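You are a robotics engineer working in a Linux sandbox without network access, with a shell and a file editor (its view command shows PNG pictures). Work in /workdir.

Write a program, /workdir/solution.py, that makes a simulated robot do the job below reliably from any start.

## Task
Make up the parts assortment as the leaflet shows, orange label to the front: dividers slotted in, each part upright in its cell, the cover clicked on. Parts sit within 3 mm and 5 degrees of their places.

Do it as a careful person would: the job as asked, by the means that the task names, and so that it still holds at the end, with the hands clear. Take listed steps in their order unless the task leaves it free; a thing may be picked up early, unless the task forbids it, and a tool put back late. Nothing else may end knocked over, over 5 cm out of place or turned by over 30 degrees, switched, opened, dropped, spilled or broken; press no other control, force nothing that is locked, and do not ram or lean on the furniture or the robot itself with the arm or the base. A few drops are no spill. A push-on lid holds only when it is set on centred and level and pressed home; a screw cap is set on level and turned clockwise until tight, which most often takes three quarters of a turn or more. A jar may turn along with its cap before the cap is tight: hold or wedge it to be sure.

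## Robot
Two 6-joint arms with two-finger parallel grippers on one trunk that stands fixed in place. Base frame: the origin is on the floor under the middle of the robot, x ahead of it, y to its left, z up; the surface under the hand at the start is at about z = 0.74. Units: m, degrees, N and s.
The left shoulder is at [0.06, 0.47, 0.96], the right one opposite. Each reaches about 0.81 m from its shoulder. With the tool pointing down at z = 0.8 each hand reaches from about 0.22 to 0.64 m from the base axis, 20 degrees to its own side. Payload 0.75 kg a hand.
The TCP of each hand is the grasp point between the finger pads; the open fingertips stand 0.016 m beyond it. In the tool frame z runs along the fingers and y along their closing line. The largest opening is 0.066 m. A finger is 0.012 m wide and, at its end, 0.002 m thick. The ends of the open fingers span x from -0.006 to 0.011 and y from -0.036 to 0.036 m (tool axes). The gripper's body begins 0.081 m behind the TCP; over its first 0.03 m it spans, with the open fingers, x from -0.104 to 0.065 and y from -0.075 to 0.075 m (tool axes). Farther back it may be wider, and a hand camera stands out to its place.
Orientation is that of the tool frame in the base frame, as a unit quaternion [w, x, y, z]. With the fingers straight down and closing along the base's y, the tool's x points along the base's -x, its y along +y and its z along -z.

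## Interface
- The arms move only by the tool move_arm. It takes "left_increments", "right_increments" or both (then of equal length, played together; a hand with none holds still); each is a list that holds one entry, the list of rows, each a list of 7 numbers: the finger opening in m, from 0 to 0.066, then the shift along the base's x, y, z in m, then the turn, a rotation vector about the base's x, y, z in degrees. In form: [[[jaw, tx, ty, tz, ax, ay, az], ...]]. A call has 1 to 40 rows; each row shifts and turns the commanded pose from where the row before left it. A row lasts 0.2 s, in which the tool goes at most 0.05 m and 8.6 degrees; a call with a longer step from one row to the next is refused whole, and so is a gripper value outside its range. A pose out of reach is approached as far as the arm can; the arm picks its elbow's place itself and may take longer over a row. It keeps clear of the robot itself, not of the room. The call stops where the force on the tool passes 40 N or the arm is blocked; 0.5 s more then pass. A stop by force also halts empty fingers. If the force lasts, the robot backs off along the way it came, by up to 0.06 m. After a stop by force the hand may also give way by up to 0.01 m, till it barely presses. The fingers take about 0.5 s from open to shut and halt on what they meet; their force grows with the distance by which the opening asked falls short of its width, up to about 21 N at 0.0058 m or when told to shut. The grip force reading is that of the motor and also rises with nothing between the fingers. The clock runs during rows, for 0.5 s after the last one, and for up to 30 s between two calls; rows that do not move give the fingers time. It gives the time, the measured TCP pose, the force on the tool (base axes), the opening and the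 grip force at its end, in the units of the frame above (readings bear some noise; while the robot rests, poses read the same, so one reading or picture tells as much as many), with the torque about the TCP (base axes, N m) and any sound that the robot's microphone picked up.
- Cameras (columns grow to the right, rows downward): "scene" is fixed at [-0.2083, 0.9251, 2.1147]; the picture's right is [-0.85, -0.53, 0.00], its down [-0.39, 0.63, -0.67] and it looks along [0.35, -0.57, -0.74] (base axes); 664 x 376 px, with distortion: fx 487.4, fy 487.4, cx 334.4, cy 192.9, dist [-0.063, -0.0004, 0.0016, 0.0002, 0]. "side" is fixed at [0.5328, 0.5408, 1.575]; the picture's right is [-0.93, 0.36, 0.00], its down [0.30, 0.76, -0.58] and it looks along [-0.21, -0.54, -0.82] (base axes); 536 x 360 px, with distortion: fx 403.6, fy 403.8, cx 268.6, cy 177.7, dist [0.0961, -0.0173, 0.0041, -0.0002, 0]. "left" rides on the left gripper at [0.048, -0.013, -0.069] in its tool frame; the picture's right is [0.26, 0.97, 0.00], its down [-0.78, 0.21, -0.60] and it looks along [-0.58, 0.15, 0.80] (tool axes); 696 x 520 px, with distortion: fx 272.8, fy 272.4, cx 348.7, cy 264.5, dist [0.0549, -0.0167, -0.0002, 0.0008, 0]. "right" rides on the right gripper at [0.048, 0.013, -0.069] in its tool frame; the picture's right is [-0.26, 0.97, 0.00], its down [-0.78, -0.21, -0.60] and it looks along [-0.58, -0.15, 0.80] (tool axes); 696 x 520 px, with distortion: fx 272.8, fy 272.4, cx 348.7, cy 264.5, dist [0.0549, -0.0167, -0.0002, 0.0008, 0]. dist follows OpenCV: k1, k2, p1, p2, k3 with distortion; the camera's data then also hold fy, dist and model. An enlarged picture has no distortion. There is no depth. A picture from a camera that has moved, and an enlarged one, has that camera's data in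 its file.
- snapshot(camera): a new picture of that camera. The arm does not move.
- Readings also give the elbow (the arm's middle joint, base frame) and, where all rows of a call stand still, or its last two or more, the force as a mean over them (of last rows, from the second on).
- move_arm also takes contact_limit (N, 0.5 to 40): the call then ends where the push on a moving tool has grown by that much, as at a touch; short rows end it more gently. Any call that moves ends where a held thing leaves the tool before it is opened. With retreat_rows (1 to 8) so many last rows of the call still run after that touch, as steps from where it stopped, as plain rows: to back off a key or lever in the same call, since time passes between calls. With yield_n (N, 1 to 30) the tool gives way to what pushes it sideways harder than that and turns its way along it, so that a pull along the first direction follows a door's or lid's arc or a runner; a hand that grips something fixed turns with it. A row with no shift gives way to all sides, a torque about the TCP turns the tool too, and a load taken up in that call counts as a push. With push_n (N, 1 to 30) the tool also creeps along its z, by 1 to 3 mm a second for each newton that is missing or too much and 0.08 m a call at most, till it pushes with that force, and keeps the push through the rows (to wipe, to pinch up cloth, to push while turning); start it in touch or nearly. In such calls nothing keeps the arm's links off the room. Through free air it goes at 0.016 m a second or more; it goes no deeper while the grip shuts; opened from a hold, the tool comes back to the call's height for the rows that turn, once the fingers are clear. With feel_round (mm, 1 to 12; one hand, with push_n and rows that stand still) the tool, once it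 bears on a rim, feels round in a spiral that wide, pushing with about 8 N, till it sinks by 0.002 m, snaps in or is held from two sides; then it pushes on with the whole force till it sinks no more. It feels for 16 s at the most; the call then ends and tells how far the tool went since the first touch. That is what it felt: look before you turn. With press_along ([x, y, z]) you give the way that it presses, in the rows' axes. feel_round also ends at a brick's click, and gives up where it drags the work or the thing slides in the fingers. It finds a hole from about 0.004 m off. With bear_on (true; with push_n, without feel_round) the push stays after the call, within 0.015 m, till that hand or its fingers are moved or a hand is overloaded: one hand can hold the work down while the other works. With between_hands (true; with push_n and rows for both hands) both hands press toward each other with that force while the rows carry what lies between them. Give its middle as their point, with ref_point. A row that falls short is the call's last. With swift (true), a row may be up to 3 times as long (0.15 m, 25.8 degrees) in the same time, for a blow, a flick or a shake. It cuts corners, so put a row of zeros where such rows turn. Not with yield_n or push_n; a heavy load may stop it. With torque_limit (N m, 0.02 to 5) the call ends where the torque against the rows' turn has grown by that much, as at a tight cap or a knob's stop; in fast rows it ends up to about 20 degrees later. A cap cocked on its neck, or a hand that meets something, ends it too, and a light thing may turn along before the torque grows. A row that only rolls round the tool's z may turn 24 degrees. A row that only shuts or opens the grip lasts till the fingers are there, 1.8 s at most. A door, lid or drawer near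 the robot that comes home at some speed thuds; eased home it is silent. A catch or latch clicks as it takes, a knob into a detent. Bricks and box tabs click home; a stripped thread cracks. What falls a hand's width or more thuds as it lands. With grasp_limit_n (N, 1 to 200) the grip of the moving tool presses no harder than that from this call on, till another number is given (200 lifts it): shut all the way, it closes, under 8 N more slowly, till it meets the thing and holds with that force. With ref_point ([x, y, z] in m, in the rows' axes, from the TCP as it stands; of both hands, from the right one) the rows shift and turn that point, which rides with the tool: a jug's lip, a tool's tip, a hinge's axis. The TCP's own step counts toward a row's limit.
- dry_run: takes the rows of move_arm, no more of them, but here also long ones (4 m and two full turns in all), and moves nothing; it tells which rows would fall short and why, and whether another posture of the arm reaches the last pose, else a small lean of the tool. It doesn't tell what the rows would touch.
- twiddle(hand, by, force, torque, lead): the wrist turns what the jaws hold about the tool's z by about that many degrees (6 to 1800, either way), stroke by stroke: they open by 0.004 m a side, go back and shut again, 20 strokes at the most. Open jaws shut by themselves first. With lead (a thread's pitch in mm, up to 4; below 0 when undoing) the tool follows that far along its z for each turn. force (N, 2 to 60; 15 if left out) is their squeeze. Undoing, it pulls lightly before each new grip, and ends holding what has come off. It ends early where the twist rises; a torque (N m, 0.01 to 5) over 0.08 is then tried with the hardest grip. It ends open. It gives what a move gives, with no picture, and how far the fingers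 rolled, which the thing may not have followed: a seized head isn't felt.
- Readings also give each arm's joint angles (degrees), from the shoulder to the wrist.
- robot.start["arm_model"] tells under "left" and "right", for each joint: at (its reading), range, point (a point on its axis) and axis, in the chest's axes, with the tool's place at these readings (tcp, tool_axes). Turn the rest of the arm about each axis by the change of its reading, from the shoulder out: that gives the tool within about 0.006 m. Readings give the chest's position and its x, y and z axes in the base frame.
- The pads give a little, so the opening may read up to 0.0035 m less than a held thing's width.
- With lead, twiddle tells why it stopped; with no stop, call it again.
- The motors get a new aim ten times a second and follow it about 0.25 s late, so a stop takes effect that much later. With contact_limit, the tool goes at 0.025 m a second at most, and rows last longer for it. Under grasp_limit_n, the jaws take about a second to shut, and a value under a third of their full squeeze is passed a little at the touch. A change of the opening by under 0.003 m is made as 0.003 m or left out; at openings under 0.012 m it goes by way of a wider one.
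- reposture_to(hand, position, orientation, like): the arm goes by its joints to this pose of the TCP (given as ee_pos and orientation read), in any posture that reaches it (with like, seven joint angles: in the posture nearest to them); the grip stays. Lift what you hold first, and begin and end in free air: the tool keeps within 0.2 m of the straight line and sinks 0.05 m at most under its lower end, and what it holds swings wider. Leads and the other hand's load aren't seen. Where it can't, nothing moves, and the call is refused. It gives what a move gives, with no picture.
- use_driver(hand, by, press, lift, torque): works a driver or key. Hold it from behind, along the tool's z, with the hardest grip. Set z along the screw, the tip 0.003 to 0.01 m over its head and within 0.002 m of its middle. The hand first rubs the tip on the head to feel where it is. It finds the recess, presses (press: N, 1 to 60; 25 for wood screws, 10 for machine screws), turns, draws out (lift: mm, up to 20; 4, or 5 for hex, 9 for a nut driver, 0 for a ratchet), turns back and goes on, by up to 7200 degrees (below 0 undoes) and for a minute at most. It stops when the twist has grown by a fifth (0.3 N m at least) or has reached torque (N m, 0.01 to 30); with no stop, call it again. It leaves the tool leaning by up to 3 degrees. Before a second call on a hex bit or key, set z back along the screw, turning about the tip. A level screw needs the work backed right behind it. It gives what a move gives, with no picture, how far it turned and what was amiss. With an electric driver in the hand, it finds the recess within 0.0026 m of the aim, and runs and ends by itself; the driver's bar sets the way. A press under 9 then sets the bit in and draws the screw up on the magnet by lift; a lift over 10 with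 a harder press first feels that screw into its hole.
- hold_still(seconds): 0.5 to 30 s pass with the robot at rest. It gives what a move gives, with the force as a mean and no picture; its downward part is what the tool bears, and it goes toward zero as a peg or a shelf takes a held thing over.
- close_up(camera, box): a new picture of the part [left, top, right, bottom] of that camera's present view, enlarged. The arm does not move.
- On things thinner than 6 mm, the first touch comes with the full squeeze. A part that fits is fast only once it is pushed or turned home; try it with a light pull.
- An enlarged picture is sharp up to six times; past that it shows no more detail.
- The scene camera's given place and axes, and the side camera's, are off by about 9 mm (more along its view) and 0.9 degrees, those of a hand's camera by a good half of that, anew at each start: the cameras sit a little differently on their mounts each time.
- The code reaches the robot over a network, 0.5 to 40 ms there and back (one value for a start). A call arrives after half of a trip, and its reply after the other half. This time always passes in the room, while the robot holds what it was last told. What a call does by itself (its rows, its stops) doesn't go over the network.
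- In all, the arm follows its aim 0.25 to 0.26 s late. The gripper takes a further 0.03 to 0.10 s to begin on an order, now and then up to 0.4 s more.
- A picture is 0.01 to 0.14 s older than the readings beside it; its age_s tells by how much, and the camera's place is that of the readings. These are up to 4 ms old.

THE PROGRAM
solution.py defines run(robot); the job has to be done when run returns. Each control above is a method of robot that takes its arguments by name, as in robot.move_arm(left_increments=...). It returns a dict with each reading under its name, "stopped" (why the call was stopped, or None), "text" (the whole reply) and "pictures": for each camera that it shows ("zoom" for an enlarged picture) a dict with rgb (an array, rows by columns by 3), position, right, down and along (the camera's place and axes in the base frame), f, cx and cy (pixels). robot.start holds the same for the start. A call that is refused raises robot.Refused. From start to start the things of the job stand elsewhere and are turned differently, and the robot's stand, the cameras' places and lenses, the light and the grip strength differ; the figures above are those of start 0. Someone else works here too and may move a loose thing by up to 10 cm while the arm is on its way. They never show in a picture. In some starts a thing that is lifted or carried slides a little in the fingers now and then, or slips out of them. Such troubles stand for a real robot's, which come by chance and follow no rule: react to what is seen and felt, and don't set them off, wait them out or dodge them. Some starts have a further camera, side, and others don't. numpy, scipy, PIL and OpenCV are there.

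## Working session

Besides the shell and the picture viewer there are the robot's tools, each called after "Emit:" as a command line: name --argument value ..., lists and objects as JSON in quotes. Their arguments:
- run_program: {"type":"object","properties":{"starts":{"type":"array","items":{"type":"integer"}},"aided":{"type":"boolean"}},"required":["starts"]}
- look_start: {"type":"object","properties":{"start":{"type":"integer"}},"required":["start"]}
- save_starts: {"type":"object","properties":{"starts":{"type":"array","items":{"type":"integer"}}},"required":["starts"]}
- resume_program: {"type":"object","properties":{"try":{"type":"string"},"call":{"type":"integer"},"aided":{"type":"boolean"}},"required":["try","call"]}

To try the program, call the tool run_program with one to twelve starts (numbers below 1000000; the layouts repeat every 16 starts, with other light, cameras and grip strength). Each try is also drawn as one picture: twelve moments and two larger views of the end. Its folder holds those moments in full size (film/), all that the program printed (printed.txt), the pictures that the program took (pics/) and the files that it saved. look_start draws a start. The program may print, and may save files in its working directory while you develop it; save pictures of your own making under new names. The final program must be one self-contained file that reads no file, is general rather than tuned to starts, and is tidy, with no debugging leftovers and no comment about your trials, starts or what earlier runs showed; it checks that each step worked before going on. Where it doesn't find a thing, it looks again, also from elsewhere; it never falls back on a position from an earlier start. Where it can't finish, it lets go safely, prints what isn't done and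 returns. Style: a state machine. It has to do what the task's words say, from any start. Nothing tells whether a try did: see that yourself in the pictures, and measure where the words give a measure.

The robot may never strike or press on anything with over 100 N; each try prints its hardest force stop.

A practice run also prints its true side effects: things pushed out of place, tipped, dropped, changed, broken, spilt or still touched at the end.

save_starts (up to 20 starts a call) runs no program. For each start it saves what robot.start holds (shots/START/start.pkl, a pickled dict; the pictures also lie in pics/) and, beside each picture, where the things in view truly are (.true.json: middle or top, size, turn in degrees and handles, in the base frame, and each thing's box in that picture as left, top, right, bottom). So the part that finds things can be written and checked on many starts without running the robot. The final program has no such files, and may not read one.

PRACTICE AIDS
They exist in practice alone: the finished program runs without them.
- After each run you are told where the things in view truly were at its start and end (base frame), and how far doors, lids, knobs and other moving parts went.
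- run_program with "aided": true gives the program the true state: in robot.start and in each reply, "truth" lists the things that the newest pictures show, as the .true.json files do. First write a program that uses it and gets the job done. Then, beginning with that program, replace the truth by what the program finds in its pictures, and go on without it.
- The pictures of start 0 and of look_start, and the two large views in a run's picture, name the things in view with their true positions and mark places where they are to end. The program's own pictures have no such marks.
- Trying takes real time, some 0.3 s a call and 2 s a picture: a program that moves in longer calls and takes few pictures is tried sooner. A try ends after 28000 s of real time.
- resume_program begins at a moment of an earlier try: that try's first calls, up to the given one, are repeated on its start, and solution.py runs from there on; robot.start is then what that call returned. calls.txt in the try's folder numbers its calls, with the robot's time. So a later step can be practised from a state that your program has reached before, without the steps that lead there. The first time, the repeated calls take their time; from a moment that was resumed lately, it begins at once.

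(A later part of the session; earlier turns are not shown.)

```bash
cd /workdir && cat src/60_bench.py src/70_eyes.py
```

```text
# ---------------------------------------------------------------------------------------------- bench

Plan = collections.namedtuple("Plan", "cost hand thing grip goal")
FRONT = -90  # the case's yaw with its label towards the robot


class Bench:
    """What is known of the table and the things on it, and the planning of grips and ways."""

    def __init__(self, hands):
        self.hands, self.steps, self.case = hands, leaflet(), empty_case()
        self.stand, self.cover = Thing("stand", "stand", STAND, 360), self.steps[-1]
        self.things = [self.case, self.stand] + self.steps
        self.edge = None
        for thing, groove in zip(self.steps, GROOVES):
            thing.T, thing.base = self.stand.T @ groove, self.stand

    @property
    def free_hands(self):
        return [hand for hand in self.hands if not hand.load]

    def known(self, *but):
        return [thing for thing in self.things if thing.found and thing not in but]

    def resting_on(self, base):
        return [thing for thing in self.things if thing.base is base]

    def relocate(self, thing, T):
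        """Notes a new pose of a thing, and of all that rests on it."""
        for load in self.resting_on(thing):
            load.T, load.found = T @ inverse(thing.T) @ load.T, True
        thing.T, thing.found = T, True

    def assembly(self, base, kinds=("divider",), but=None):
        """One shape for a thing and those of these kinds that rest on it, and the list of them all."""
        loads = [thing for thing in self.resting_on(base) if thing.kind in kinds and thing is not but]
        solids = [solid for load in loads for solid in placed_solids(load.solids, inverse(base.T) @ load.T)]
        return Shape(base.solids + solids) if loads else base.shape, [base] + loads

    def others(self, *but):
        return [(thing.shape, thing.T) for thing in self.known(*but)]

    def cloud(self, *but):
        return np.concatenate([apply(thing.T, thing.body.cloud) for thing in self.known(*but)])

    def top(self, thing):
        return apply(thing.T, thing.body.points)[:, 2].max()

    def height_between(self, A, B, reach, *but):
        """The top of the highest thing within reach of the way from A to B."""
        way = np.linspace(A[:2, 3], B[:2, 3], 20)
        return max([TABLE_Z] + [self.top(thing) for thing in self.known(*but)
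                                if np.linalg.norm(way - thing.middle[:2], axis=1).min() < reach + thing.body.radius])

    @staticmethod
    def gap(tool, opening, cloud):
        """How far the gripper stays from the cloud and, but for its fingertips, from the table."""
        gripper = gripper_shape(round(min(opening, OPEN), 3))
        near = cloud[np.abs(cloud - tool[:3, 3]).max(axis=1) < 0.16]
        above = apply(tool, gripper.points)[:, 2] - TABLE_Z + np.where(gripper.points[:, 2] > 0, 0.004, -0.005)
        return min(above.min(), gripper.clearance(apply(inverse(tool), near)).min(initial=1.0))

    def crowding(self, tool, opening, cloud):
        gap = self.gap(tool, opening, cloud)
        return (max(0.009 - gap, 0) / 0.005) ** 2 if gap > 0.001 else np.inf

    def plan(self, thing, goal, start=None):
        """The best hand and grip for taking a thing from its place to the goal, or None."""
        start, cloud, best = thing.T if start is None else start, self.cloud(thing), None
        cloud = cloud[np.min([np.linalg.norm(cloud - T[:3, 3], axis=1) for T in (start, goal)], axis=0) < 0.2]
        goals, known = goal @ thing.turns, {}

        def crowding(tool, opening):
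            key = tuple(tool[:3].round(4).ravel() + 0.0)
            if key not in known:
                known[key] = self.crowding(tool, opening, cloud)
            return known[key]

        for hand in self.free_hands:
            takes, puts = start @ thing.grips, goals[:, None] @ thing.grips
            costs = hand.effort(takes) + hand.effort(puts) + thing.costs
            for turned, grip in zip(*np.unravel_index(np.argsort(costs, axis=None), costs.shape)):
                cost = costs[turned, grip]
                if cost >= (best.cost if best else 20):
                    break
                cost += crowding(takes[grip], thing.widths[grip] + 0.01) + crowding(puts[turned, grip], thing.widths[grip] + 0.006)
                if cost < (best.cost if best else 20):
                    best = Plan(cost, hand, thing, grip, goals[turned])
        return best

    def plan_held(self, hand, goal):
        """The best way to turn the thing in a hand for setting it down at the goal, or None."""
        thing, goals, cloud = hand.load, goal @ hand.load.turns, self.cloud(hand.load)
        tools = goals @ inverse(hand.hold)
        costs = [effort + self.crowding(tool, hand.width + 0.007, cloud) if np.isfinite(effort) else np.inf
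                 for tool, effort in zip(tools, hand.effort(tools))]
        return Plan(min(costs), hand, thing, None, goals[np.argmin(costs)]) if np.isfinite(min(costs)) else None

    def free_spots(self, thing, avoid):
        """Free places on the table, away from the poses of the case in `avoid`, handiest first."""
        cloud = cKDTree(np.concatenate([self.cloud(thing)[:, :2]] + [apply(T, CASE.cloud[::8])[:, :2] for T in avoid]))
        spots = np.array(list(itertools.product(np.arange(self.edge + 0.06, 0.58, 0.02), np.arange(-0.46, 0.47, 0.02))))
        room = cloud.query(spots)[0] - thing.body.radius
        reach = np.linalg.norm(spots - self.hands[0].chain.shoulder[:2], axis=1)
        costs = np.abs(reach - 0.4) / 0.1 + np.maximum(0.05 - room, 0) / 0.015 + np.linalg.norm(spots - thing.middle[:2], axis=1) / 0.4
        return [spots[k] for k in np.argsort(costs) if room[k] > 0.02]

    def plan_aside(self, thing, avoid, then=None):
        """The best plan for setting a thing down on a free spot, from where it can go on to the pose `then`."""
        plans = []
        for spot in self.free_spots(thing, avoid):
            if not any(np.isfinite(hand.effort(standing(*spot) @ thing.grips)).any()
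                       and np.isfinite(hand.effort(thing.T @ thing.grips)).any() for hand in self.hands):
                continue
            for yaw in range(0, thing.period or 1, 45):
                first = self.plan(thing, standing(*spot, yaw))
                second = first and (self.plan(thing, then, start=first.goal) if then is not None else first._replace(cost=0))
                plans += [first._replace(cost=first.cost + second.cost)] if second else []
            if plans and (min(plan.cost for plan in plans) < 2.5 or len(plans) > 12):
                break
        return min(plans, key=lambda plan: plan.cost, default=None)

    def strain(self, case, things):
        """How hard it is to put each of the things into the case at this pose, with the hand that is next to it."""
        costs = []
        for thing in things:
            hand = self.hands[0] if thing.kind == "part" else min(self.hands, key=lambda hand: abs(hand.chain.shoulder[1] - thing.T[1, 3]))
            costs.append(min(8.0, np.min(hand.effort(case @ thing.seat @ thing.grips) + thing.costs)))
        return np.array(costs)

    def route(self, things):
        """The poses by which the case best slides to a place for working on the things, and the parts in its way."""
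        start, load = self.case.T, self.resting_on(self.case)
        parts = [thing for thing in self.known(*load) if thing.kind == "part"]
        fixed = self.cloud(self.case, *parts, *load)[::3]
        points = np.concatenate([[thing.middle for thing in parts] + [np.zeros(3)], fixed[np.abs(fixed[:, 1]) < 0.35]])
        spin = wrap(FRONT - yaw_of(start))
        share = np.linspace(0, 1, 31)
        early, late = np.minimum(2 * share, 1), np.maximum(2 * share - 1, 0)
        routes = []
        for x, y in itertools.product(max(self.edge + 0.095, 0.335) + np.arange(0, 0.09, 0.02), np.arange(-0.06, 0.09, 0.015)):
            strains = self.strain(standing(x, y, FRONT), things)
            for angle in (spin, spin - 360 * np.sign(spin))[:1 + (abs(spin) > 140)]:
                for slid, turned in ((share, share), (early, late), (late, early))[:1 + 2 * (abs(spin) > 15)]:
                    path = [standing(*(start[:2, 3] + a * ((x, y) - start[:2, 3])), yaw_of(start) + b * angle) for a, b in zip(slid, turned)]
                    gaps = np.array([np.linalg.norm(np.maximum(np.abs(apply(inverse(T), points)[:, :2]) - CASE.high[:2], 0), axis=1)
                                     for T in path])
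                    blocked = gaps[1:].min(axis=0) < np.minimum(np.r_[[0.036] * len(parts), [0.012] * (len(points) - len(parts))], gaps[0] - 0.001)
                    blocked[:len(parts)] |= gaps[-1, :len(parts)] < 0.03
                    cost = 3 * strains[0] + strains.sum() + 2 * blocked[:len(parts)].sum() + abs(angle) / 90 + (slid is not share)
                    if not blocked[len(parts):].any():
                        routes.append((cost, path, list(itertools.compress(parts, blocked))))
        return min(routes, key=lambda route: route[0], default=(0, None, None))[1:]

    def stroke(self, path):
        """The hand and grip that drag the case farthest along the path, and how far that is."""
        case, best = self.case, None
        load = self.resting_on(case)
        inside = np.concatenate([apply(thing.T, thing.body.cloud) for thing in load] + [np.zeros((1, 3))])
        outside = self.cloud(case, *load)
        for hand in self.free_hands:
            tools = np.array(path)[:, None] @ case.grips
            efforts = hand.effort(tools)
            counts = np.cumprod(np.isfinite(efforts), axis=0).sum(axis=0)
            for grip in np.argsort(-counts):
                count = counts[grip]
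                if count < 4 or best and -count / 4 > best[0].cost:
                    break
                cost = efforts[:count, grip].max() + 1.5 * case.costs[grip] + self.crowding(tools[0, grip], 0.012, inside) - count / 4
                cost += max(self.crowding(tool, 0.016, outside) for tool in tools[:count:3, grip]) if np.isfinite(cost) else 0
                if cost < (best[0].cost if best else np.inf):
                    best = Plan(cost, hand, case, grip, path[count - 1]), path[:count]
        return best or (None, None)


# ----------------------------------------------------------------------------------------------- eyes

WORK_AREA = (0.18, 0.82, -0.54, 0.58)
LOOKOUTS = [(0.29, 0.10, 1.0, -25), (0.28, 0.36, 1.0, -15), (0.5, 0.22, 0.98, -15), (0.42, 0.08, 0.94, -50),
            (0.52, 0.42, 0.95, -15), (0.36, 0.24, 0.93, 10), (0.33, 0.42, 0.92, -60)]
HOME = LOOKOUTS[1]


def lookout(hand, spot):
    """The tool pose for one of the lookouts, which are written for the left hand."""
    x, y, z, yaw = spot
    side = np.sign(hand.chain.shoulder[1])
    return pose((x, side * y, z), tool_axes(side * yaw, 0))


class Eyes:
    """Finds and measures things with the hand cameras, and keeps the bench up to date."""

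    def __init__(self, bench):
        self.bench = bench

    def vantage(self, hand, target, away, yaw=None, above=15, least_pitch=0):
        """A pose from which the hand sees the target, looking towards yaw or else outward; None if out of reach."""
        yaw = np.degrees(np.arctan2(*(target - hand.chain.shoulder)[1::-1])) if yaw is None else yaw
        poses = (hand.facing(target, away, yaw, pitch, above) for pitch in range(least_pitch, 50, 3))
        return next((T for T in poses if hand.margin(T) > 3 and T[2, 3] > TABLE_Z + 0.1), None)

    def fit(self, view, thing, guess, doubt, but=None):
        shape, members = self.bench.assembly(thing, but=but)
        others = self.bench.others(*members) + [view.fingers]
        fit = Fit([view], shape, guess, doubt, others)
        fit.colour, fit.visible = colour_match(view, shape, fit.T, others)
        fit.good = fit.score > (0.62 if thing.kind in ("case", "stand") else 0.55) and fit.colour > 0.35 and fit.score * fit.colour > 0.3
        return fit

    def close_view(self, hand, thing, T, margin=0.012):
        return hand.picture(apply(T, block(*np.ravel([thing.shape.low - margin, thing.shape.high + margin], order="F"))))

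    def measure(self, hand, thing, slide=0.004, spin=2.0, but=None):
        """Measures a thing again near its known place. Returns whether it is there."""
        if thing.kind in ("case", "stand"):
            view = hand.picture()
        else:
            view = self.close_view(hand, thing, thing.T)
        doubt = spread(0.0008, 0.6, slide, spin) if thing.base else spread(0.002, 0.4, slide, spin)
        guess = thing.T if thing.base or tilt_of(thing.T) > 3 else standing(*thing.T[:2, 3], yaw_of(thing.T))
        fit = self.fit(view, thing, guess, doubt * (1, 1, 1, 1, 1, 1 if thing.period else 1e-3), but)
        if fit.good:
            self.bench.relocate(thing, fit.T)
        return fit.good

    def look_at(self, hand, thing, **doubts):
        """Measures a thing and what it rests on, and looks round for it if it has been moved."""
        for target, options in [(thing.base, dict(but=thing))] * bool(thing.base) + [(thing, doubts)]:
            if not self.measure(hand, target, **options):
                target.found = False
                return False
        return True

    def measure_load(self, hand):
        """Measures how the thing lies in the fingers. Returns whether it is seen there."""
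        thing, tool = hand.load, hand.tool
        view = self.close_view(hand, thing, tool @ hand.hold)
        for slip, swing in ((0.002, 2.5), (0.006, 10)):
            about_pads = spread_in(tool, (slip, 0.0007, slip), (0.6, swing, swing if thing.kind == "part" else 0.6))
            lever = np.eye(6)
            lever[:3, 3:] = np.cross(np.eye(3), (tool @ hand.hold)[:3, 3] - apply(tool, PAD)).T
            fit = self.fit(view, thing, tool @ hand.hold, lever @ about_pads @ lever.T)
            if fit.good:
                thing.T, hand.hold = fit.T, inverse(tool) @ fit.T
                return True
        return False

    def scan(self, hand, things):
        """Looks for things from where the hand is."""
        view, hints = hand.picture(), []
        for thing in things:
            shape = self.bench.assembly(thing, ("divider", "part"))[0]
            attitudes = [standing(0, 0, yaw) for yaw in range(0, thing.period or 1, 30 if thing.kind == "part" else 15)]
            hints += [(score + (thing.kind in ("case", "stand")), thing, T)
                      for score, T in suggestions(view, shape, attitudes, WORK_AREA, most=4) if score > 0.32]
        for _, thing, T in sorted(hints, key=lambda hint: -hint[0]):
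            middle = apply(T, thing.shape.middle)
            taken = any(other.body.clearance(apply(inverse(other.T), [np.r_[middle[:2], other.middle[2]]]))[0] < 0.008
                        or np.linalg.norm(other.middle - middle) < 0.8 * other.body.radius
                        for other in self.bench.known(*self.bench.resting_on(thing)))
            if not thing.found and not taken:
                self.confirm(hand, thing, T)

    def confirm(self, hand, thing, hint):
        """Takes a close look at a place where the thing's colours were seen."""
        view = self.close_view(hand, thing, hint, margin=0.025)
        yaws = {"part": range(0, thing.period or 1, 30), "case": (0, 90)}.get(thing.kind, (0,))
        doubt = spread(0.002, 0.4, 0.005 if thing.kind == "part" else 0.008, 10 if thing.kind == "part" else 6)
        fit = max((self.fit(view, thing, hint @ standing(0, 0, yaw, 0), doubt) for yaw in yaws), key=lambda fit: fit.score)
        if fit.good and fit.visible > 0.55 and fit.score * fit.colour > (0.52 if thing.kind == "cover" else 0.38):
            turns = fit.T @ thing.turns if thing.kind == "case" else [fit.T]
            self.bench.relocate(thing, min(turns, key=lambda T: abs(wrap(yaw_of(T) - yaw_of(thing.T)))))

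    def note_table_edge(self, view):
        """Notes the nearest x at which the table is seen."""
        x = np.arange(0.12, 0.5, 0.004)
        pixels = view.pixels(np.stack(np.meshgrid(x, np.arange(-0.2, 0.2, 0.01), TABLE_Z), axis=-1)[:, :, 0])
        blue = blueness(view.sample(pixels, view.tints)) * view.shows(pixels) * (view.sample(pixels, view.hidden) == 0)
        edge = x[np.argmax(np.r_[blue.mean(axis=0)[:-1] > 0.4, True])]
        self.bench.edge = min(edge, self.bench.edge or edge)

    def label_shows(self, hand, case):
        """Whether the label is seen where it would be with the case at this pose; None if that is hidden."""
        view = hand.picture(apply(case, LABEL.points))
        others = self.bench.others() + [view.fingers]
        T = case @ pose((0, -0.0005, 0))
        match, visible = colour_match(view, LABEL, T, others, lambda tones, _: np.clip(tones[:, 1] / 0.2 - 0.5, 0, 1))
        return None if visible < 0.4 or 0.15 < match < 0.35 else match > 0.25
```

```bash
cd /workdir && cat src/80_job.py hook.py
```

```text
# ------------------------------------------------------------------------------------------------ job

class Job:
    """The state machine. Each state is a method that returns the next one, or None at the end."""

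    def __init__(self, robot):
        self.hands = [Hand(robot, side) for side in ("left", "right")]
        self.bench = Bench(self.hands)
        self.eyes, self.case = Eyes(self.bench), self.bench.case
        self.calibration = Calibration(self.hands)
        self.plan, self.path, self.trouble, self.inspected = None, None, None, False

    def run(self):
        state = self.find_case
        for _ in range(400):
            try:
                state = state()
            except self.hands[0].robot.Refused as refusal:
                state = self.fail(f"the robot refused a call: {refusal}") if state != self.give_up else None
            if state is None:
                return
        self.fail("it took too many steps")()

    def fail(self, trouble):
        self.trouble = trouble
        return self.give_up

    # moving about

    def go(self, hand, goal):
        """Takes a hand to a pose over all that is in the way, with the other hand at home."""
        for mover, target in [(other, lookout(other, HOME)) for other in self.hands if other is not hand] + [(hand, goal)]:
            start = mover.tool
            if mover is not hand and np.linalg.norm(twist_between(start, target)[:3]) < 0.03:
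                continue
            points = gripper_shape(OPEN).points
            points = np.r_[points, apply(mover.hold, mover.load.body.points)] if mover.load else points
            hang = -min((points @ T[2, :3]).min() for T in (start, target))
            reach = 0.07 + (mover.load.body.radius if mover.load else 0.02)
            top = self.bench.height_between(start, target, reach, mover.load)
            unknown = not all(thing.found for thing in self.bench.things)
            stopped = mover.travel(target, max(top, TABLE_Z + 0.075 * unknown) + hang + 0.014)
            if stopped:
                return stopped
        return None

    def hover(self, thing, tool, over):
        """The pose above `tool` at which the fingertips, or the thing in them, are clear of the height `over`."""
        lowest = apply(tool @ thing[1], thing[0].points)[:, 2].min()
        return lifted(tool, max(over + 0.014 - lowest, 0.01))

    # getting to know the table

    def find_case(self):
        for spot, hand in itertools.product(LOOKOUTS, self.hands[::-1]):
            self.go(hand, lookout(hand, spot))
            view = hand.picture()
            for _, hint in suggestions(view, CASE, [standing(0, 0, yaw) for yaw in range(0, 180, 15)], WORK_AREA, most=2):
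                tries = [Calibration(self.hands) for _ in range(2)]
                for calibration, yaw in zip(tries, (0, 90)):
                    calibration.new_place(hint @ standing(0, 0, yaw, 0))
                sightings = [calibration.measure(hand, [view], 0) for calibration in tries]
                best = np.argmax([sighting["score"] for sighting in sightings])
                if sightings[best]["score"] > 0.72:
                    self.calibration = tries[best]
                    self.calibration.sightings.append(sightings[best])
                    self.calibration.solve()
                    return self.calibrate
        return self.fail("the case was not found")

    def calibrate(self):
        """Each hand looks at its own fingers, and at the case from several sides."""
        calibration = self.calibration
        for hand in self.hands[::-1]:
            fingers = hand.picture(apply(hand.tool, [(0, 0.05, 0.016), (0, -0.05, 0.016)]))
            calibration.add(hand, [fingers], None, 0.4)
            seen = 0
            for away, aside in ((0.3, 0), (0.25, -50), (0.18, -25), (0.17, 0), (0.2, 25), (0.27, 50), (0.33, -25), (0.33, 25)):
                middle = apply(calibration.places[0], CASE.middle)
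                yaw = np.degrees(np.arctan2(*(middle - hand.chain.shoulder)[1::-1])) + aside
                vantage = self.eyes.vantage(hand, middle, away, yaw)
                if seen < 6 and vantage is not None and not self.go(hand, vantage):
                    seen += calibration.add(hand, [hand.picture()], 0, 0.6)
            if seen < 3:
                return self.fail(f"the {hand.side} camera could not be calibrated on the case")
        calibration.revise()
        self.bench.relocate(self.case, calibration.places[0])
        return self.survey

    def survey(self):
        for spot, hand in [(spot, hand) for hand in self.hands for spot in LOOKOUTS[:1]]:
            self.go(hand, lookout(hand, spot))
            self.eyes.note_table_edge(hand.picture())
            self.eyes.scan(hand, self.missing())
        return self.search if self.search() == self.give_up else self.read_label

    def missing(self):
        return [thing for thing in self.bench.things if not thing.found and not (thing.base and not thing.base.found)]

    def search(self):
        """Looks for what is missing, first round its last place and then from all lookouts."""
        visits = []
        for thing in self.missing():
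            hands = sorted(self.hands, key=lambda hand: (bool(hand.load), distance(hand.tool, thing.T)))
            poses = ((hand, self.eyes.vantage(hand, thing.middle, 0.27)) for hand in hands if thing.T[0, 3] > 0)
            visits += [(hand, T) for hand, T in poses if T is not None][:1]
        for spots in (LOOKOUTS[1:3], LOOKOUTS[3:] + LOOKOUTS[:1]):
            visits += [(hand, lookout(hand, spot)) for hand in self.hands for spot in spots]
        for hand, T in visits:
            if self.missing():
                self.go(hand, T)
                self.eyes.scan(hand, self.missing())
        if self.missing():
            return self.fail("not found: " + ", ".join(thing.name for thing in self.missing()))
        return self.choose

    def read_label(self):
        """Tells the case's front from its back."""
        sides = sorted(self.case.T @ self.case.turns, key=lambda T: -T[0, 1])
        for aside, side, hand in itertools.product((0, 30, -30, 55, -55), sides, self.hands[::-1]):
            vantage = self.eyes.vantage(hand, apply(side, LABEL.middle), 0.24, yaw_of(side) + 90 + aside, least_pitch=15)
            if vantage is not None and not self.go(hand, vantage) and self.eyes.measure(hand, self.case):
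                side = min(self.case.T @ self.case.turns, key=lambda T: abs(wrap(yaw_of(T) - yaw_of(side))))
                shows = self.eyes.label_shows(hand, side)
                if shows is not None:
                    self.case.T = side if shows else side @ self.case.turns[1]
                    return self.choose
        return self.fail("the label was not found")

    # deciding

    def choose(self):
        bench = self.bench
        todo = [thing for thing in bench.steps if not thing.seated]
        if self.missing():
            return self.search
        if not todo:
            return self.finish
        if todo[0].tries > 7:
            return self.fail(f"the {todo[0].name} would not go into its place")
        if todo[0] is bench.cover and not self.inspected and not any(hand.load for hand in self.hands):
            return self.inspect
        askew = abs(wrap(yaw_of(self.case.T) - FRONT)) > 7
        if askew or bench.strain(self.case.T, todo).max() > (3.5 if todo == bench.steps else 5):
            path, in_way = bench.route(todo)
            if path and (askew or distance(path[-1], self.case.T) > 0.012):
                if in_way:
                    self.plan = bench.plan_aside(in_way[0], path, path[-1] @ in_way[0].seat)
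                    return self.pick if self.plan else self.fail(f"the {in_way[0].name} is in the case's way")
                self.plan, self.path = bench.stroke(path)
                return self.drag if self.plan else self.fail("the case can't be gripped")
        thing = todo[0]
        holder = next((hand for hand in self.hands if hand.load is thing), None)
        goal = self.case.T @ thing.seat
        if holder:
            self.plan = bench.plan_held(holder, goal)
            return self.carry if self.plan else self.fail(f"the {thing.name} can't be brought to its place")
        self.plan = bench.plan(thing, goal)
        if thing.kind != "divider" and (not self.plan or self.plan.cost > 5):
            aside = bench.plan_aside(thing, [], goal)
            self.plan = aside if aside and (not self.plan or aside.cost + 1.5 < self.plan.cost) else self.plan
        return self.pick if self.plan else self.fail(f"the {thing.name} can't be reached")

    # handling

    def grasp(self):
        """Closes the fingers on the planned thing. Returns the state to go on with if that fails."""
        _, hand, thing, index, _ = self.plan
        grip, width, planned = thing.grips[index], thing.widths[index], thing.T
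        cloud = self.bench.cloud(thing)
        hand.jaw = next((width + play for play in (0.02, 0.015) if self.bench.gap(planned @ grip, width + play, cloud) > 0.004), width + 0.01)
        hand.jaw = min(hand.jaw, OPEN)
        fingers = gripper_shape(OPEN), np.eye(4)
        if self.go(hand, self.hover(fingers, planned @ grip, self.bench.top(thing) + 0.004)):
            return self.choose
        if not self.eyes.look_at(hand, thing) or distance(thing.T, planned) > 0.012:
            return self.choose
        tool = thing.T @ grip
        stopped = hand.line(lifted(tool, hand.tool[2, 3] - tool[2, 3] - 0.008), tool)
        if not stopped and self.eyes.measure(hand, thing, slide=0.0015, spin=1):
            hand.settle(thing.T @ grip, lambda miss: np.linalg.norm(miss[:2]) < 0.0015 and abs(miss[2]) < 0.0015, tries=4)
            hand.set_jaw(0, rows=3)
            if max(width - 0.008, 0.0008) < hand.width < width + 0.004:
                return None
        self.let_go(hand, width + 0.012)
        return self.choose

    def let_go(self, hand, opening):
        """Opens the fingers and rises clear of the thing."""
        hand.set_jaw(opening, rows=3)
        hand.load = None
        hand.line(lifted(hand.tool, 0.045))

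    def drag(self):
        """Slides the case along the planned path, holding it by a wall."""
        hand, case = self.plan.hand, self.case
        case.tries += 1
        if case.tries > 12:
            return self.fail("the case would not go to its place")
        failed = self.grasp()
        if failed:
            return failed
        hold = inverse(case.T) @ hand.tool
        height = case.T[2, 3] - TABLE_Z + 0.002
        hand.line(*(lifted(T @ hold, height) for T in self.path[1:]), step=0.012)
        self.bench.relocate(case, hand.tool @ inverse(hold))
        self.let_go(hand, 0.014)
        case.T = standing(*case.T[:2, 3], yaw_of(case.T))
        vantage = self.eyes.vantage(hand, case.middle, 0.22)
        if vantage is not None:
            self.go(hand, vantage)
        self.eyes.look_at(hand, case, slide=0.008, spin=5)
        return self.choose

    def pick(self):
        _, hand, thing, index, goal = self.plan
        thing.tries += 1
        failed = self.grasp()
        if failed:
            return failed
        hand.load, hand.hold, thing.base = thing, inverse(hand.tool) @ thing.T, None
        hand.hold[1, 3] -= apply(hand.hold, apply(thing.grips[index], PAD))[1]
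        stopped = hand.line(lifted(hand.tool, 0.035))
        if not self.holds(hand):
            return self.lost
        self.plan = self.bench.plan_held(hand, goal)
        return self.carry if self.plan and not stopped else self.choose

    def holds(self, hand):
        return hand.width > 0.0008 and self.eyes.measure_load(hand)

    def lost(self):
        """The thing is no longer in the fingers."""
        hand, thing = self.plan.hand, self.plan.thing
        self.let_go(hand, OPEN)
        thing.found = False
        return self.search

    def carry(self):
        _, hand, thing, _, goal = self.plan
        into_case = distance(goal, self.case.T @ thing.seat) < 0.02
        over = self.bench.height_between(goal, goal, thing.body.radius, thing)
        self.go(hand, self.hover((thing.body, hand.hold), goal @ inverse(hand.hold), over))
        if not self.holds(hand):
            return self.lost
        if into_case:
            planned = self.case.T
            if not self.eyes.look_at(hand, self.case) or distance(self.case.T, planned) > 0.012:
                return self.choose
            self.plan = self.plan._replace(goal=self.case.T @ inverse(planned) @ goal)
            return self.lower if thing.kind == "part" else self.insert
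        tool = goal @ inverse(hand.hold)
        hand.line(lifted(tool, 0.006))
        hand.line(lifted(tool, -0.002), free=False)
        self.let_go(hand, hand.width + 0.014)
        thing.T = goal
        self.eyes.look_at(hand, thing)
        return self.choose

    def take_aim(self):
        """Measures the case and the thing in the hand from close by. Returns the tool pose that seats it, or None."""
        hand, before = self.plan.hand, self.case.T
        if not self.holds(hand) or not self.eyes.measure(hand, self.case, slide=0.002, spin=1):
            return None
        self.plan = self.plan._replace(goal=self.case.T @ inverse(before) @ self.plan.goal)
        return self.plan.goal @ inverse(hand.hold)

    def lower(self):
        """Sets a part down in the middle of its cell."""
        _, hand, thing, _, goal = self.plan
        tool = goal @ inverse(hand.hold)
        hand.settle(lifted(tool, hand.tool[2, 3] - tool[2, 3] - 0.004), lambda miss: np.linalg.norm(miss[:2]) < 0.002, tries=3)
        stopped = hand.line(lifted(tool, 0.004))
        tool = None if stopped else self.take_aim()
        if tool is None:
            return self.withdraw
        hand.settle(lifted(tool, 0.0003), lambda miss: np.linalg.norm(miss[:2]) < 0.0009 and abs(miss[2]) < 0.0013, tries=8)
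        return self.release

    def insert(self):
        """Lowers a divider into its slots, or the cover over the case's wall."""
        _, hand, thing, _, goal = self.plan
        depth = RIM - thing.seat[2, 3]
        hand.line(lifted(goal @ inverse(hand.hold), depth + 0.005))
        for _ in range(5):
            tool = self.take_aim()
            if tool is None:
                break
            hand.settle(lifted(tool, depth + 0.003), lambda miss: np.linalg.norm(miss[:2]) + 0.08 * abs(miss[5]) < 0.001, tries=8)
            hand.line(lifted(tool, depth - 0.008), free=False)
            if hand.tool[2, 3] < tool[2, 3] + depth - 0.0035:
                hand.line(lifted(tool, -0.004), free=False)
                if thing.kind == "cover":
                    hand.send([hand.command] * 8, push_n=22, press_along=[0, 0, -1])
                if hand.tool[2, 3] < tool[2, 3] + 0.002:
                    return self.release
            hand.line(lifted(tool, depth + 0.005))
        return self.withdraw

    def withdraw(self):
        hand = self.plan.hand
        self.plan.thing.tries += 1
        hand.line(lifted(hand.tool, 0.05))
        return self.choose if self.holds(hand) else self.lost

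    def release(self):
        _, hand, thing, _, goal = self.plan
        self.let_go(hand, hand.width + (0.009 if thing.kind == "part" else 0.012))
        thing.T, thing.base = goal, self.case
        self.check(hand, thing)
        return self.choose

    def check(self, hand, thing):
        """Measures a thing in the case and notes whether it sits in its place."""
        thing.seated = False
        if self.eyes.look_at(hand, thing, slide=0.0015, spin=1.5):
            seat = min(self.case.T @ thing.seat @ thing.turns, key=lambda T: abs(wrap(yaw_of(T) - yaw_of(thing.T))))
            miss = twist_between(seat, thing.T)
            turned = np.degrees(abs(miss[5])) if thing.period else 0
            thing.seated = np.linalg.norm(miss[:2]) < 0.002 and abs(miss[2]) < 0.002 and max(turned, tilt_of(inverse(seat) @ thing.T)) < 3
            thing.miss = miss
            if thing.seated and thing.kind == "divider":
                thing.T = seat

    def inspect(self):
        """Goes over all that is in the case before the cover closes it."""
        hand = self.hands[0]
        vantage = self.eyes.vantage(hand, self.case.middle, 0.19, above=25)
        if vantage is not None and not self.go(hand, vantage):
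            for thing in self.bench.steps[4:-1]:
                self.check(hand, thing)
        self.inspected = all(thing.seated for thing in self.bench.steps[:-1])
        return self.choose

    # ending

    def finish(self):
        self.go(self.hands[0], lookout(self.hands[0], HOME))
        print("The assortment is made up.")

    def give_up(self):
        for hand in self.hands:
            if hand.load:
                self.let_go(hand, OPEN)
        self.go(self.hands[0], lookout(self.hands[0], HOME))
        print(f"Stopped because {self.trouble}.")
        print("Not done:", ", ".join(thing.name for thing in self.bench.steps if not thing.seated))


def run(robot):
    Job(robot).run()
"""dev wrapper: logging round main.py"""
import sys; sys.path.insert(0,'/workdir')
import os
import main as M, numpy as np, pickle, cv2, time, traceback, functools, re
np.set_printoptions(precision=2,suppress=True,linewidth=200)
_log=open('log.txt','a'); os.makedirs('dbg',exist_ok=True)
S=dict(n=0,truth={},job=None,t0=time.time(),fit=0)
def L(*a): print(*a,file=_log,flush=True)
K=np.array([1e3,1e3,1e3,57.3,57.3,57.3])
def things(r): t=r.get('truth') or []; return t if isinstance(t,list) else t['things']
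class Spy:
    def __init__(s,robot): s._r=robot
    def __getattr__(s,k):
        f=getattr(s._r,k)
        if k in('start','Refused'): return f
        def call(**kw):
            r=f(**kw); S['n']+=1; S['last']=r
            if k in('move_arm',):
                side='left' if 'left_increments' in kw else 'right'; F=np.array(r[side+'_contact_force'])
                snd=[l for l in r['text'].split('\n') if re.search('sound|click|thud|heard|microphone',l)]
                if r['stopped'] or snd or 'out of reach' in r['text']: L('   !!',S['n'],r['stopped'],snd,'OOR' if 'out of reach' in r['text'] else '',F)
            return r
        return call
def ps(T): return '(%.1f %.1f %.1f y%.1f t%.1f)'%(*(T[:3,3]*1e3-(0,0,740)),M.yaw_of(T),M.tilt_of(T))
def overlay(view,shape,T,others):
    o=M.Outline(view,shape,T,list(others),800); im=view.rgb[:,:,::-1].copy()
    if len(o.points):
        pl,st=o.candidates(4); ok=(st*np.exp(-.5*(pl/1.5)**2)).max(1)
        for p,k in zip(o.pixels,ok): cv2.circle(im,(int(round(p[0]*16)),int(round(p[1]*16))),14,((0,255,0) if k>0.5 else (0,0,255)),-1,cv2.LINE_AA,4)
    return im
def install(verbose=True):
    fit0=M.Eyes.fit
    def fit(self,view,thing,guess,doubt,*a,**k):
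        f=fit0(self,view,thing,guess,doubt,*a,**k); S['fit']+=1; who=sys._getframe(1).f_code.co_name
        if who in('<genexpr>','confirm') and not f.good: return f
        L('   fit',S['n'],who,thing.name,'e%.2f c%.2f v%.2f n%d'%(f.score,f.colour,f.visible,f.points),'OK' if f.good else 'BAD',ps(f.T),'d',M.twist_between(guess,f.T)*K)
        name='dbg/%03d_%s'%(S['n'],thing.name.split()[0])
        cv2.imwrite(name+'.jpg',overlay(view,f.shape,f.T,f.others))
        if not f.good or os.path.exists('/workdir/SAVEALL'):
            pickle.dump(dict(rgb=view.rgb,f=view.focal[0],fy=view.focal[1],cx=view.centre[0],cy=view.centre[1],position=view.camera[:3,3],right=view.camera[:3,0],down=view.camera[:3,1],along=view.camera[:3,2],tool=view.fingers[1],width=2*(np.abs(view.fingers[0].points[:,1]).min()-0.0002),guess=guess,doubt=doubt,T=f.T,name=thing.name,who=who,world=[(t.name,t.T,t.found,t.base and t.base.name) for t in self.bench.things]),open(name+'.pkl','wb'))
        return f
    M.Eyes.fit=fit
    st0=M.Hand.settle
    def settle(self,goal,good,*a,**k):
        ms=[]
        def g(m): ms.append(m); return good(m)
        r=st0(self,goal,g,*a,**k); L('   settle',S['n'],r,' '.join('[%.1f %.1f %.1f|%.1f]'%tuple((m*K)[[0,1,2,5]]) for m in ms)); return r
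    M.Hand.settle=settle
    ln0=M.Hand.line
    def line(self,*goals,**k):
        r=ln0(self,*goals,**k)
        if k.get('free') is False or r: L('   line',S['n'],r,'miss',M.twist_between(self.tool,goals[-1])*K,'F',self.read('contact_force'),'w',self.width)
        return r
    M.Hand.line=line
    sj0=M.Hand.set_jaw
    def set_jaw(self,o,*a,**k):
        T=self.tool; r=sj0(self,o,*a,**k); L('   jaw',S['n'],'%.1f -> %.1f'%(o*1e3,self.width*1e3),'moved',(M.twist_between(T,self.tool)*K)[:3]); return r
    M.Hand.set_jaw=set_jaw
    def wrapstate(name):
        f=getattr(M.Job,name)
        @functools.wraps(f)
        def g(self,*a,**k):
            p=self.plan; S['job']=self
            if name in('pick','drag'): L(name.upper(),S['n'],'t%d'%(time.time()-S['t0']),p.thing.name,p.hand.side,'pitch %.0f'%(180-M.tilt_of(p.thing.T@p.thing.grips[p.grip])),'cost %.1f'%p.cost,ps(p.thing.T),'->',ps(p.goal))
            elif name not in('check','choose'): L(' '+name,S['n'],'t%d'%(time.time()-S['t0']))
            r=f(self,*a,**k)
            if name=='check': L('  CHECK',a[1].name,a[1].seated,getattr(a[1],'miss',np.zeros(6))*K)
            if name=='calibrate':
                for h in self.hands: L('  cal',h.side,np.degrees(h.errors[:6]),h.errors[6:9]*1e3,h.errors[9:]*K,[round(float(s['score']),2) for s in self.calibration.sightings if s['hand'] is h])
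            if name=='read_label': L('  case',ps(self.case.T),'edge',self.bench.edge)
            return r
        setattr(M.Job,name,g)
    for n in [n for n in vars(M.Job) if not n.startswith('_') and n not in('run','go','hover','missing','holds','let_go','fail','grasp','take_aim')]: wrapstate(n)
CELL={'silver':(-55,51),'red':(0,51),'yellow':(55,51),'green':(-55,0),'copper':(0,0),'pink':(55,0),'gold':(-55,-51),'cream':(0,-51),'fluted':(55,-51),'clear':(0,0)}
def verdict(robot):
    ts={}
    for cam in ('scene','left','right'):
        r=robot.snapshot(camera=cam); tt=things(r)
        if len(tt)>len(ts): ts=tt
    if not ts: return
    c=[t for t in ts if 'case' in t['name']][0]; C=M.standing(*c['centre'][:2],c['yaw']); out=['case %s %s'%(c['centre'],c['yaw'])]; worst=0
    for t in ts:
        k=t['name'].split()[0]; p=M.apply(M.inverse(C),t['centre'])[:2]*1e3
        if k in('grey','divider'): continue
        w=CELL.get(k) or ((0,25.5*np.sign(p[1])) if k=='long' else (27.5*np.sign(p[0]),0)); e=np.linalg.norm(p-w)
        yaw=M.wrap(t['yaw']-c['yaw']-(90 if k=='short' else 0),180) if k in('silver','pink','yellow','gold','clear','long','short') else 0
        z=t['foot_top_z'][0]*1e3-740-(14 if k=='clear' else 4); bad=e>2.9 or abs(yaw)>4 or t['tilt']>3 or abs(z)>1.5; worst+=bad
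        out.append('%s%s:%.1f/%d/%.0f/t%d'%('BAD ' if bad else '',k,e,yaw,z,t['tilt']))
    L('VERDICT','FAIL' if worst or len(ts)<16 or abs(M.wrap(c['yaw']+90))>10 else 'PASS',len(ts),*out)
def run(robot,entry=None):
    install()
    try: (entry or M.run)(Spy(robot))
    except Exception: L(traceback.format_exc()); print('CRASH')
    L('END',S['n'],'calls',S['fit'],'fits %.0fs real %.0fs cpu'%(time.time()-S['t0'],time.process_time()),S['job'] and S['job'].trouble)
    verdict(robot)
```

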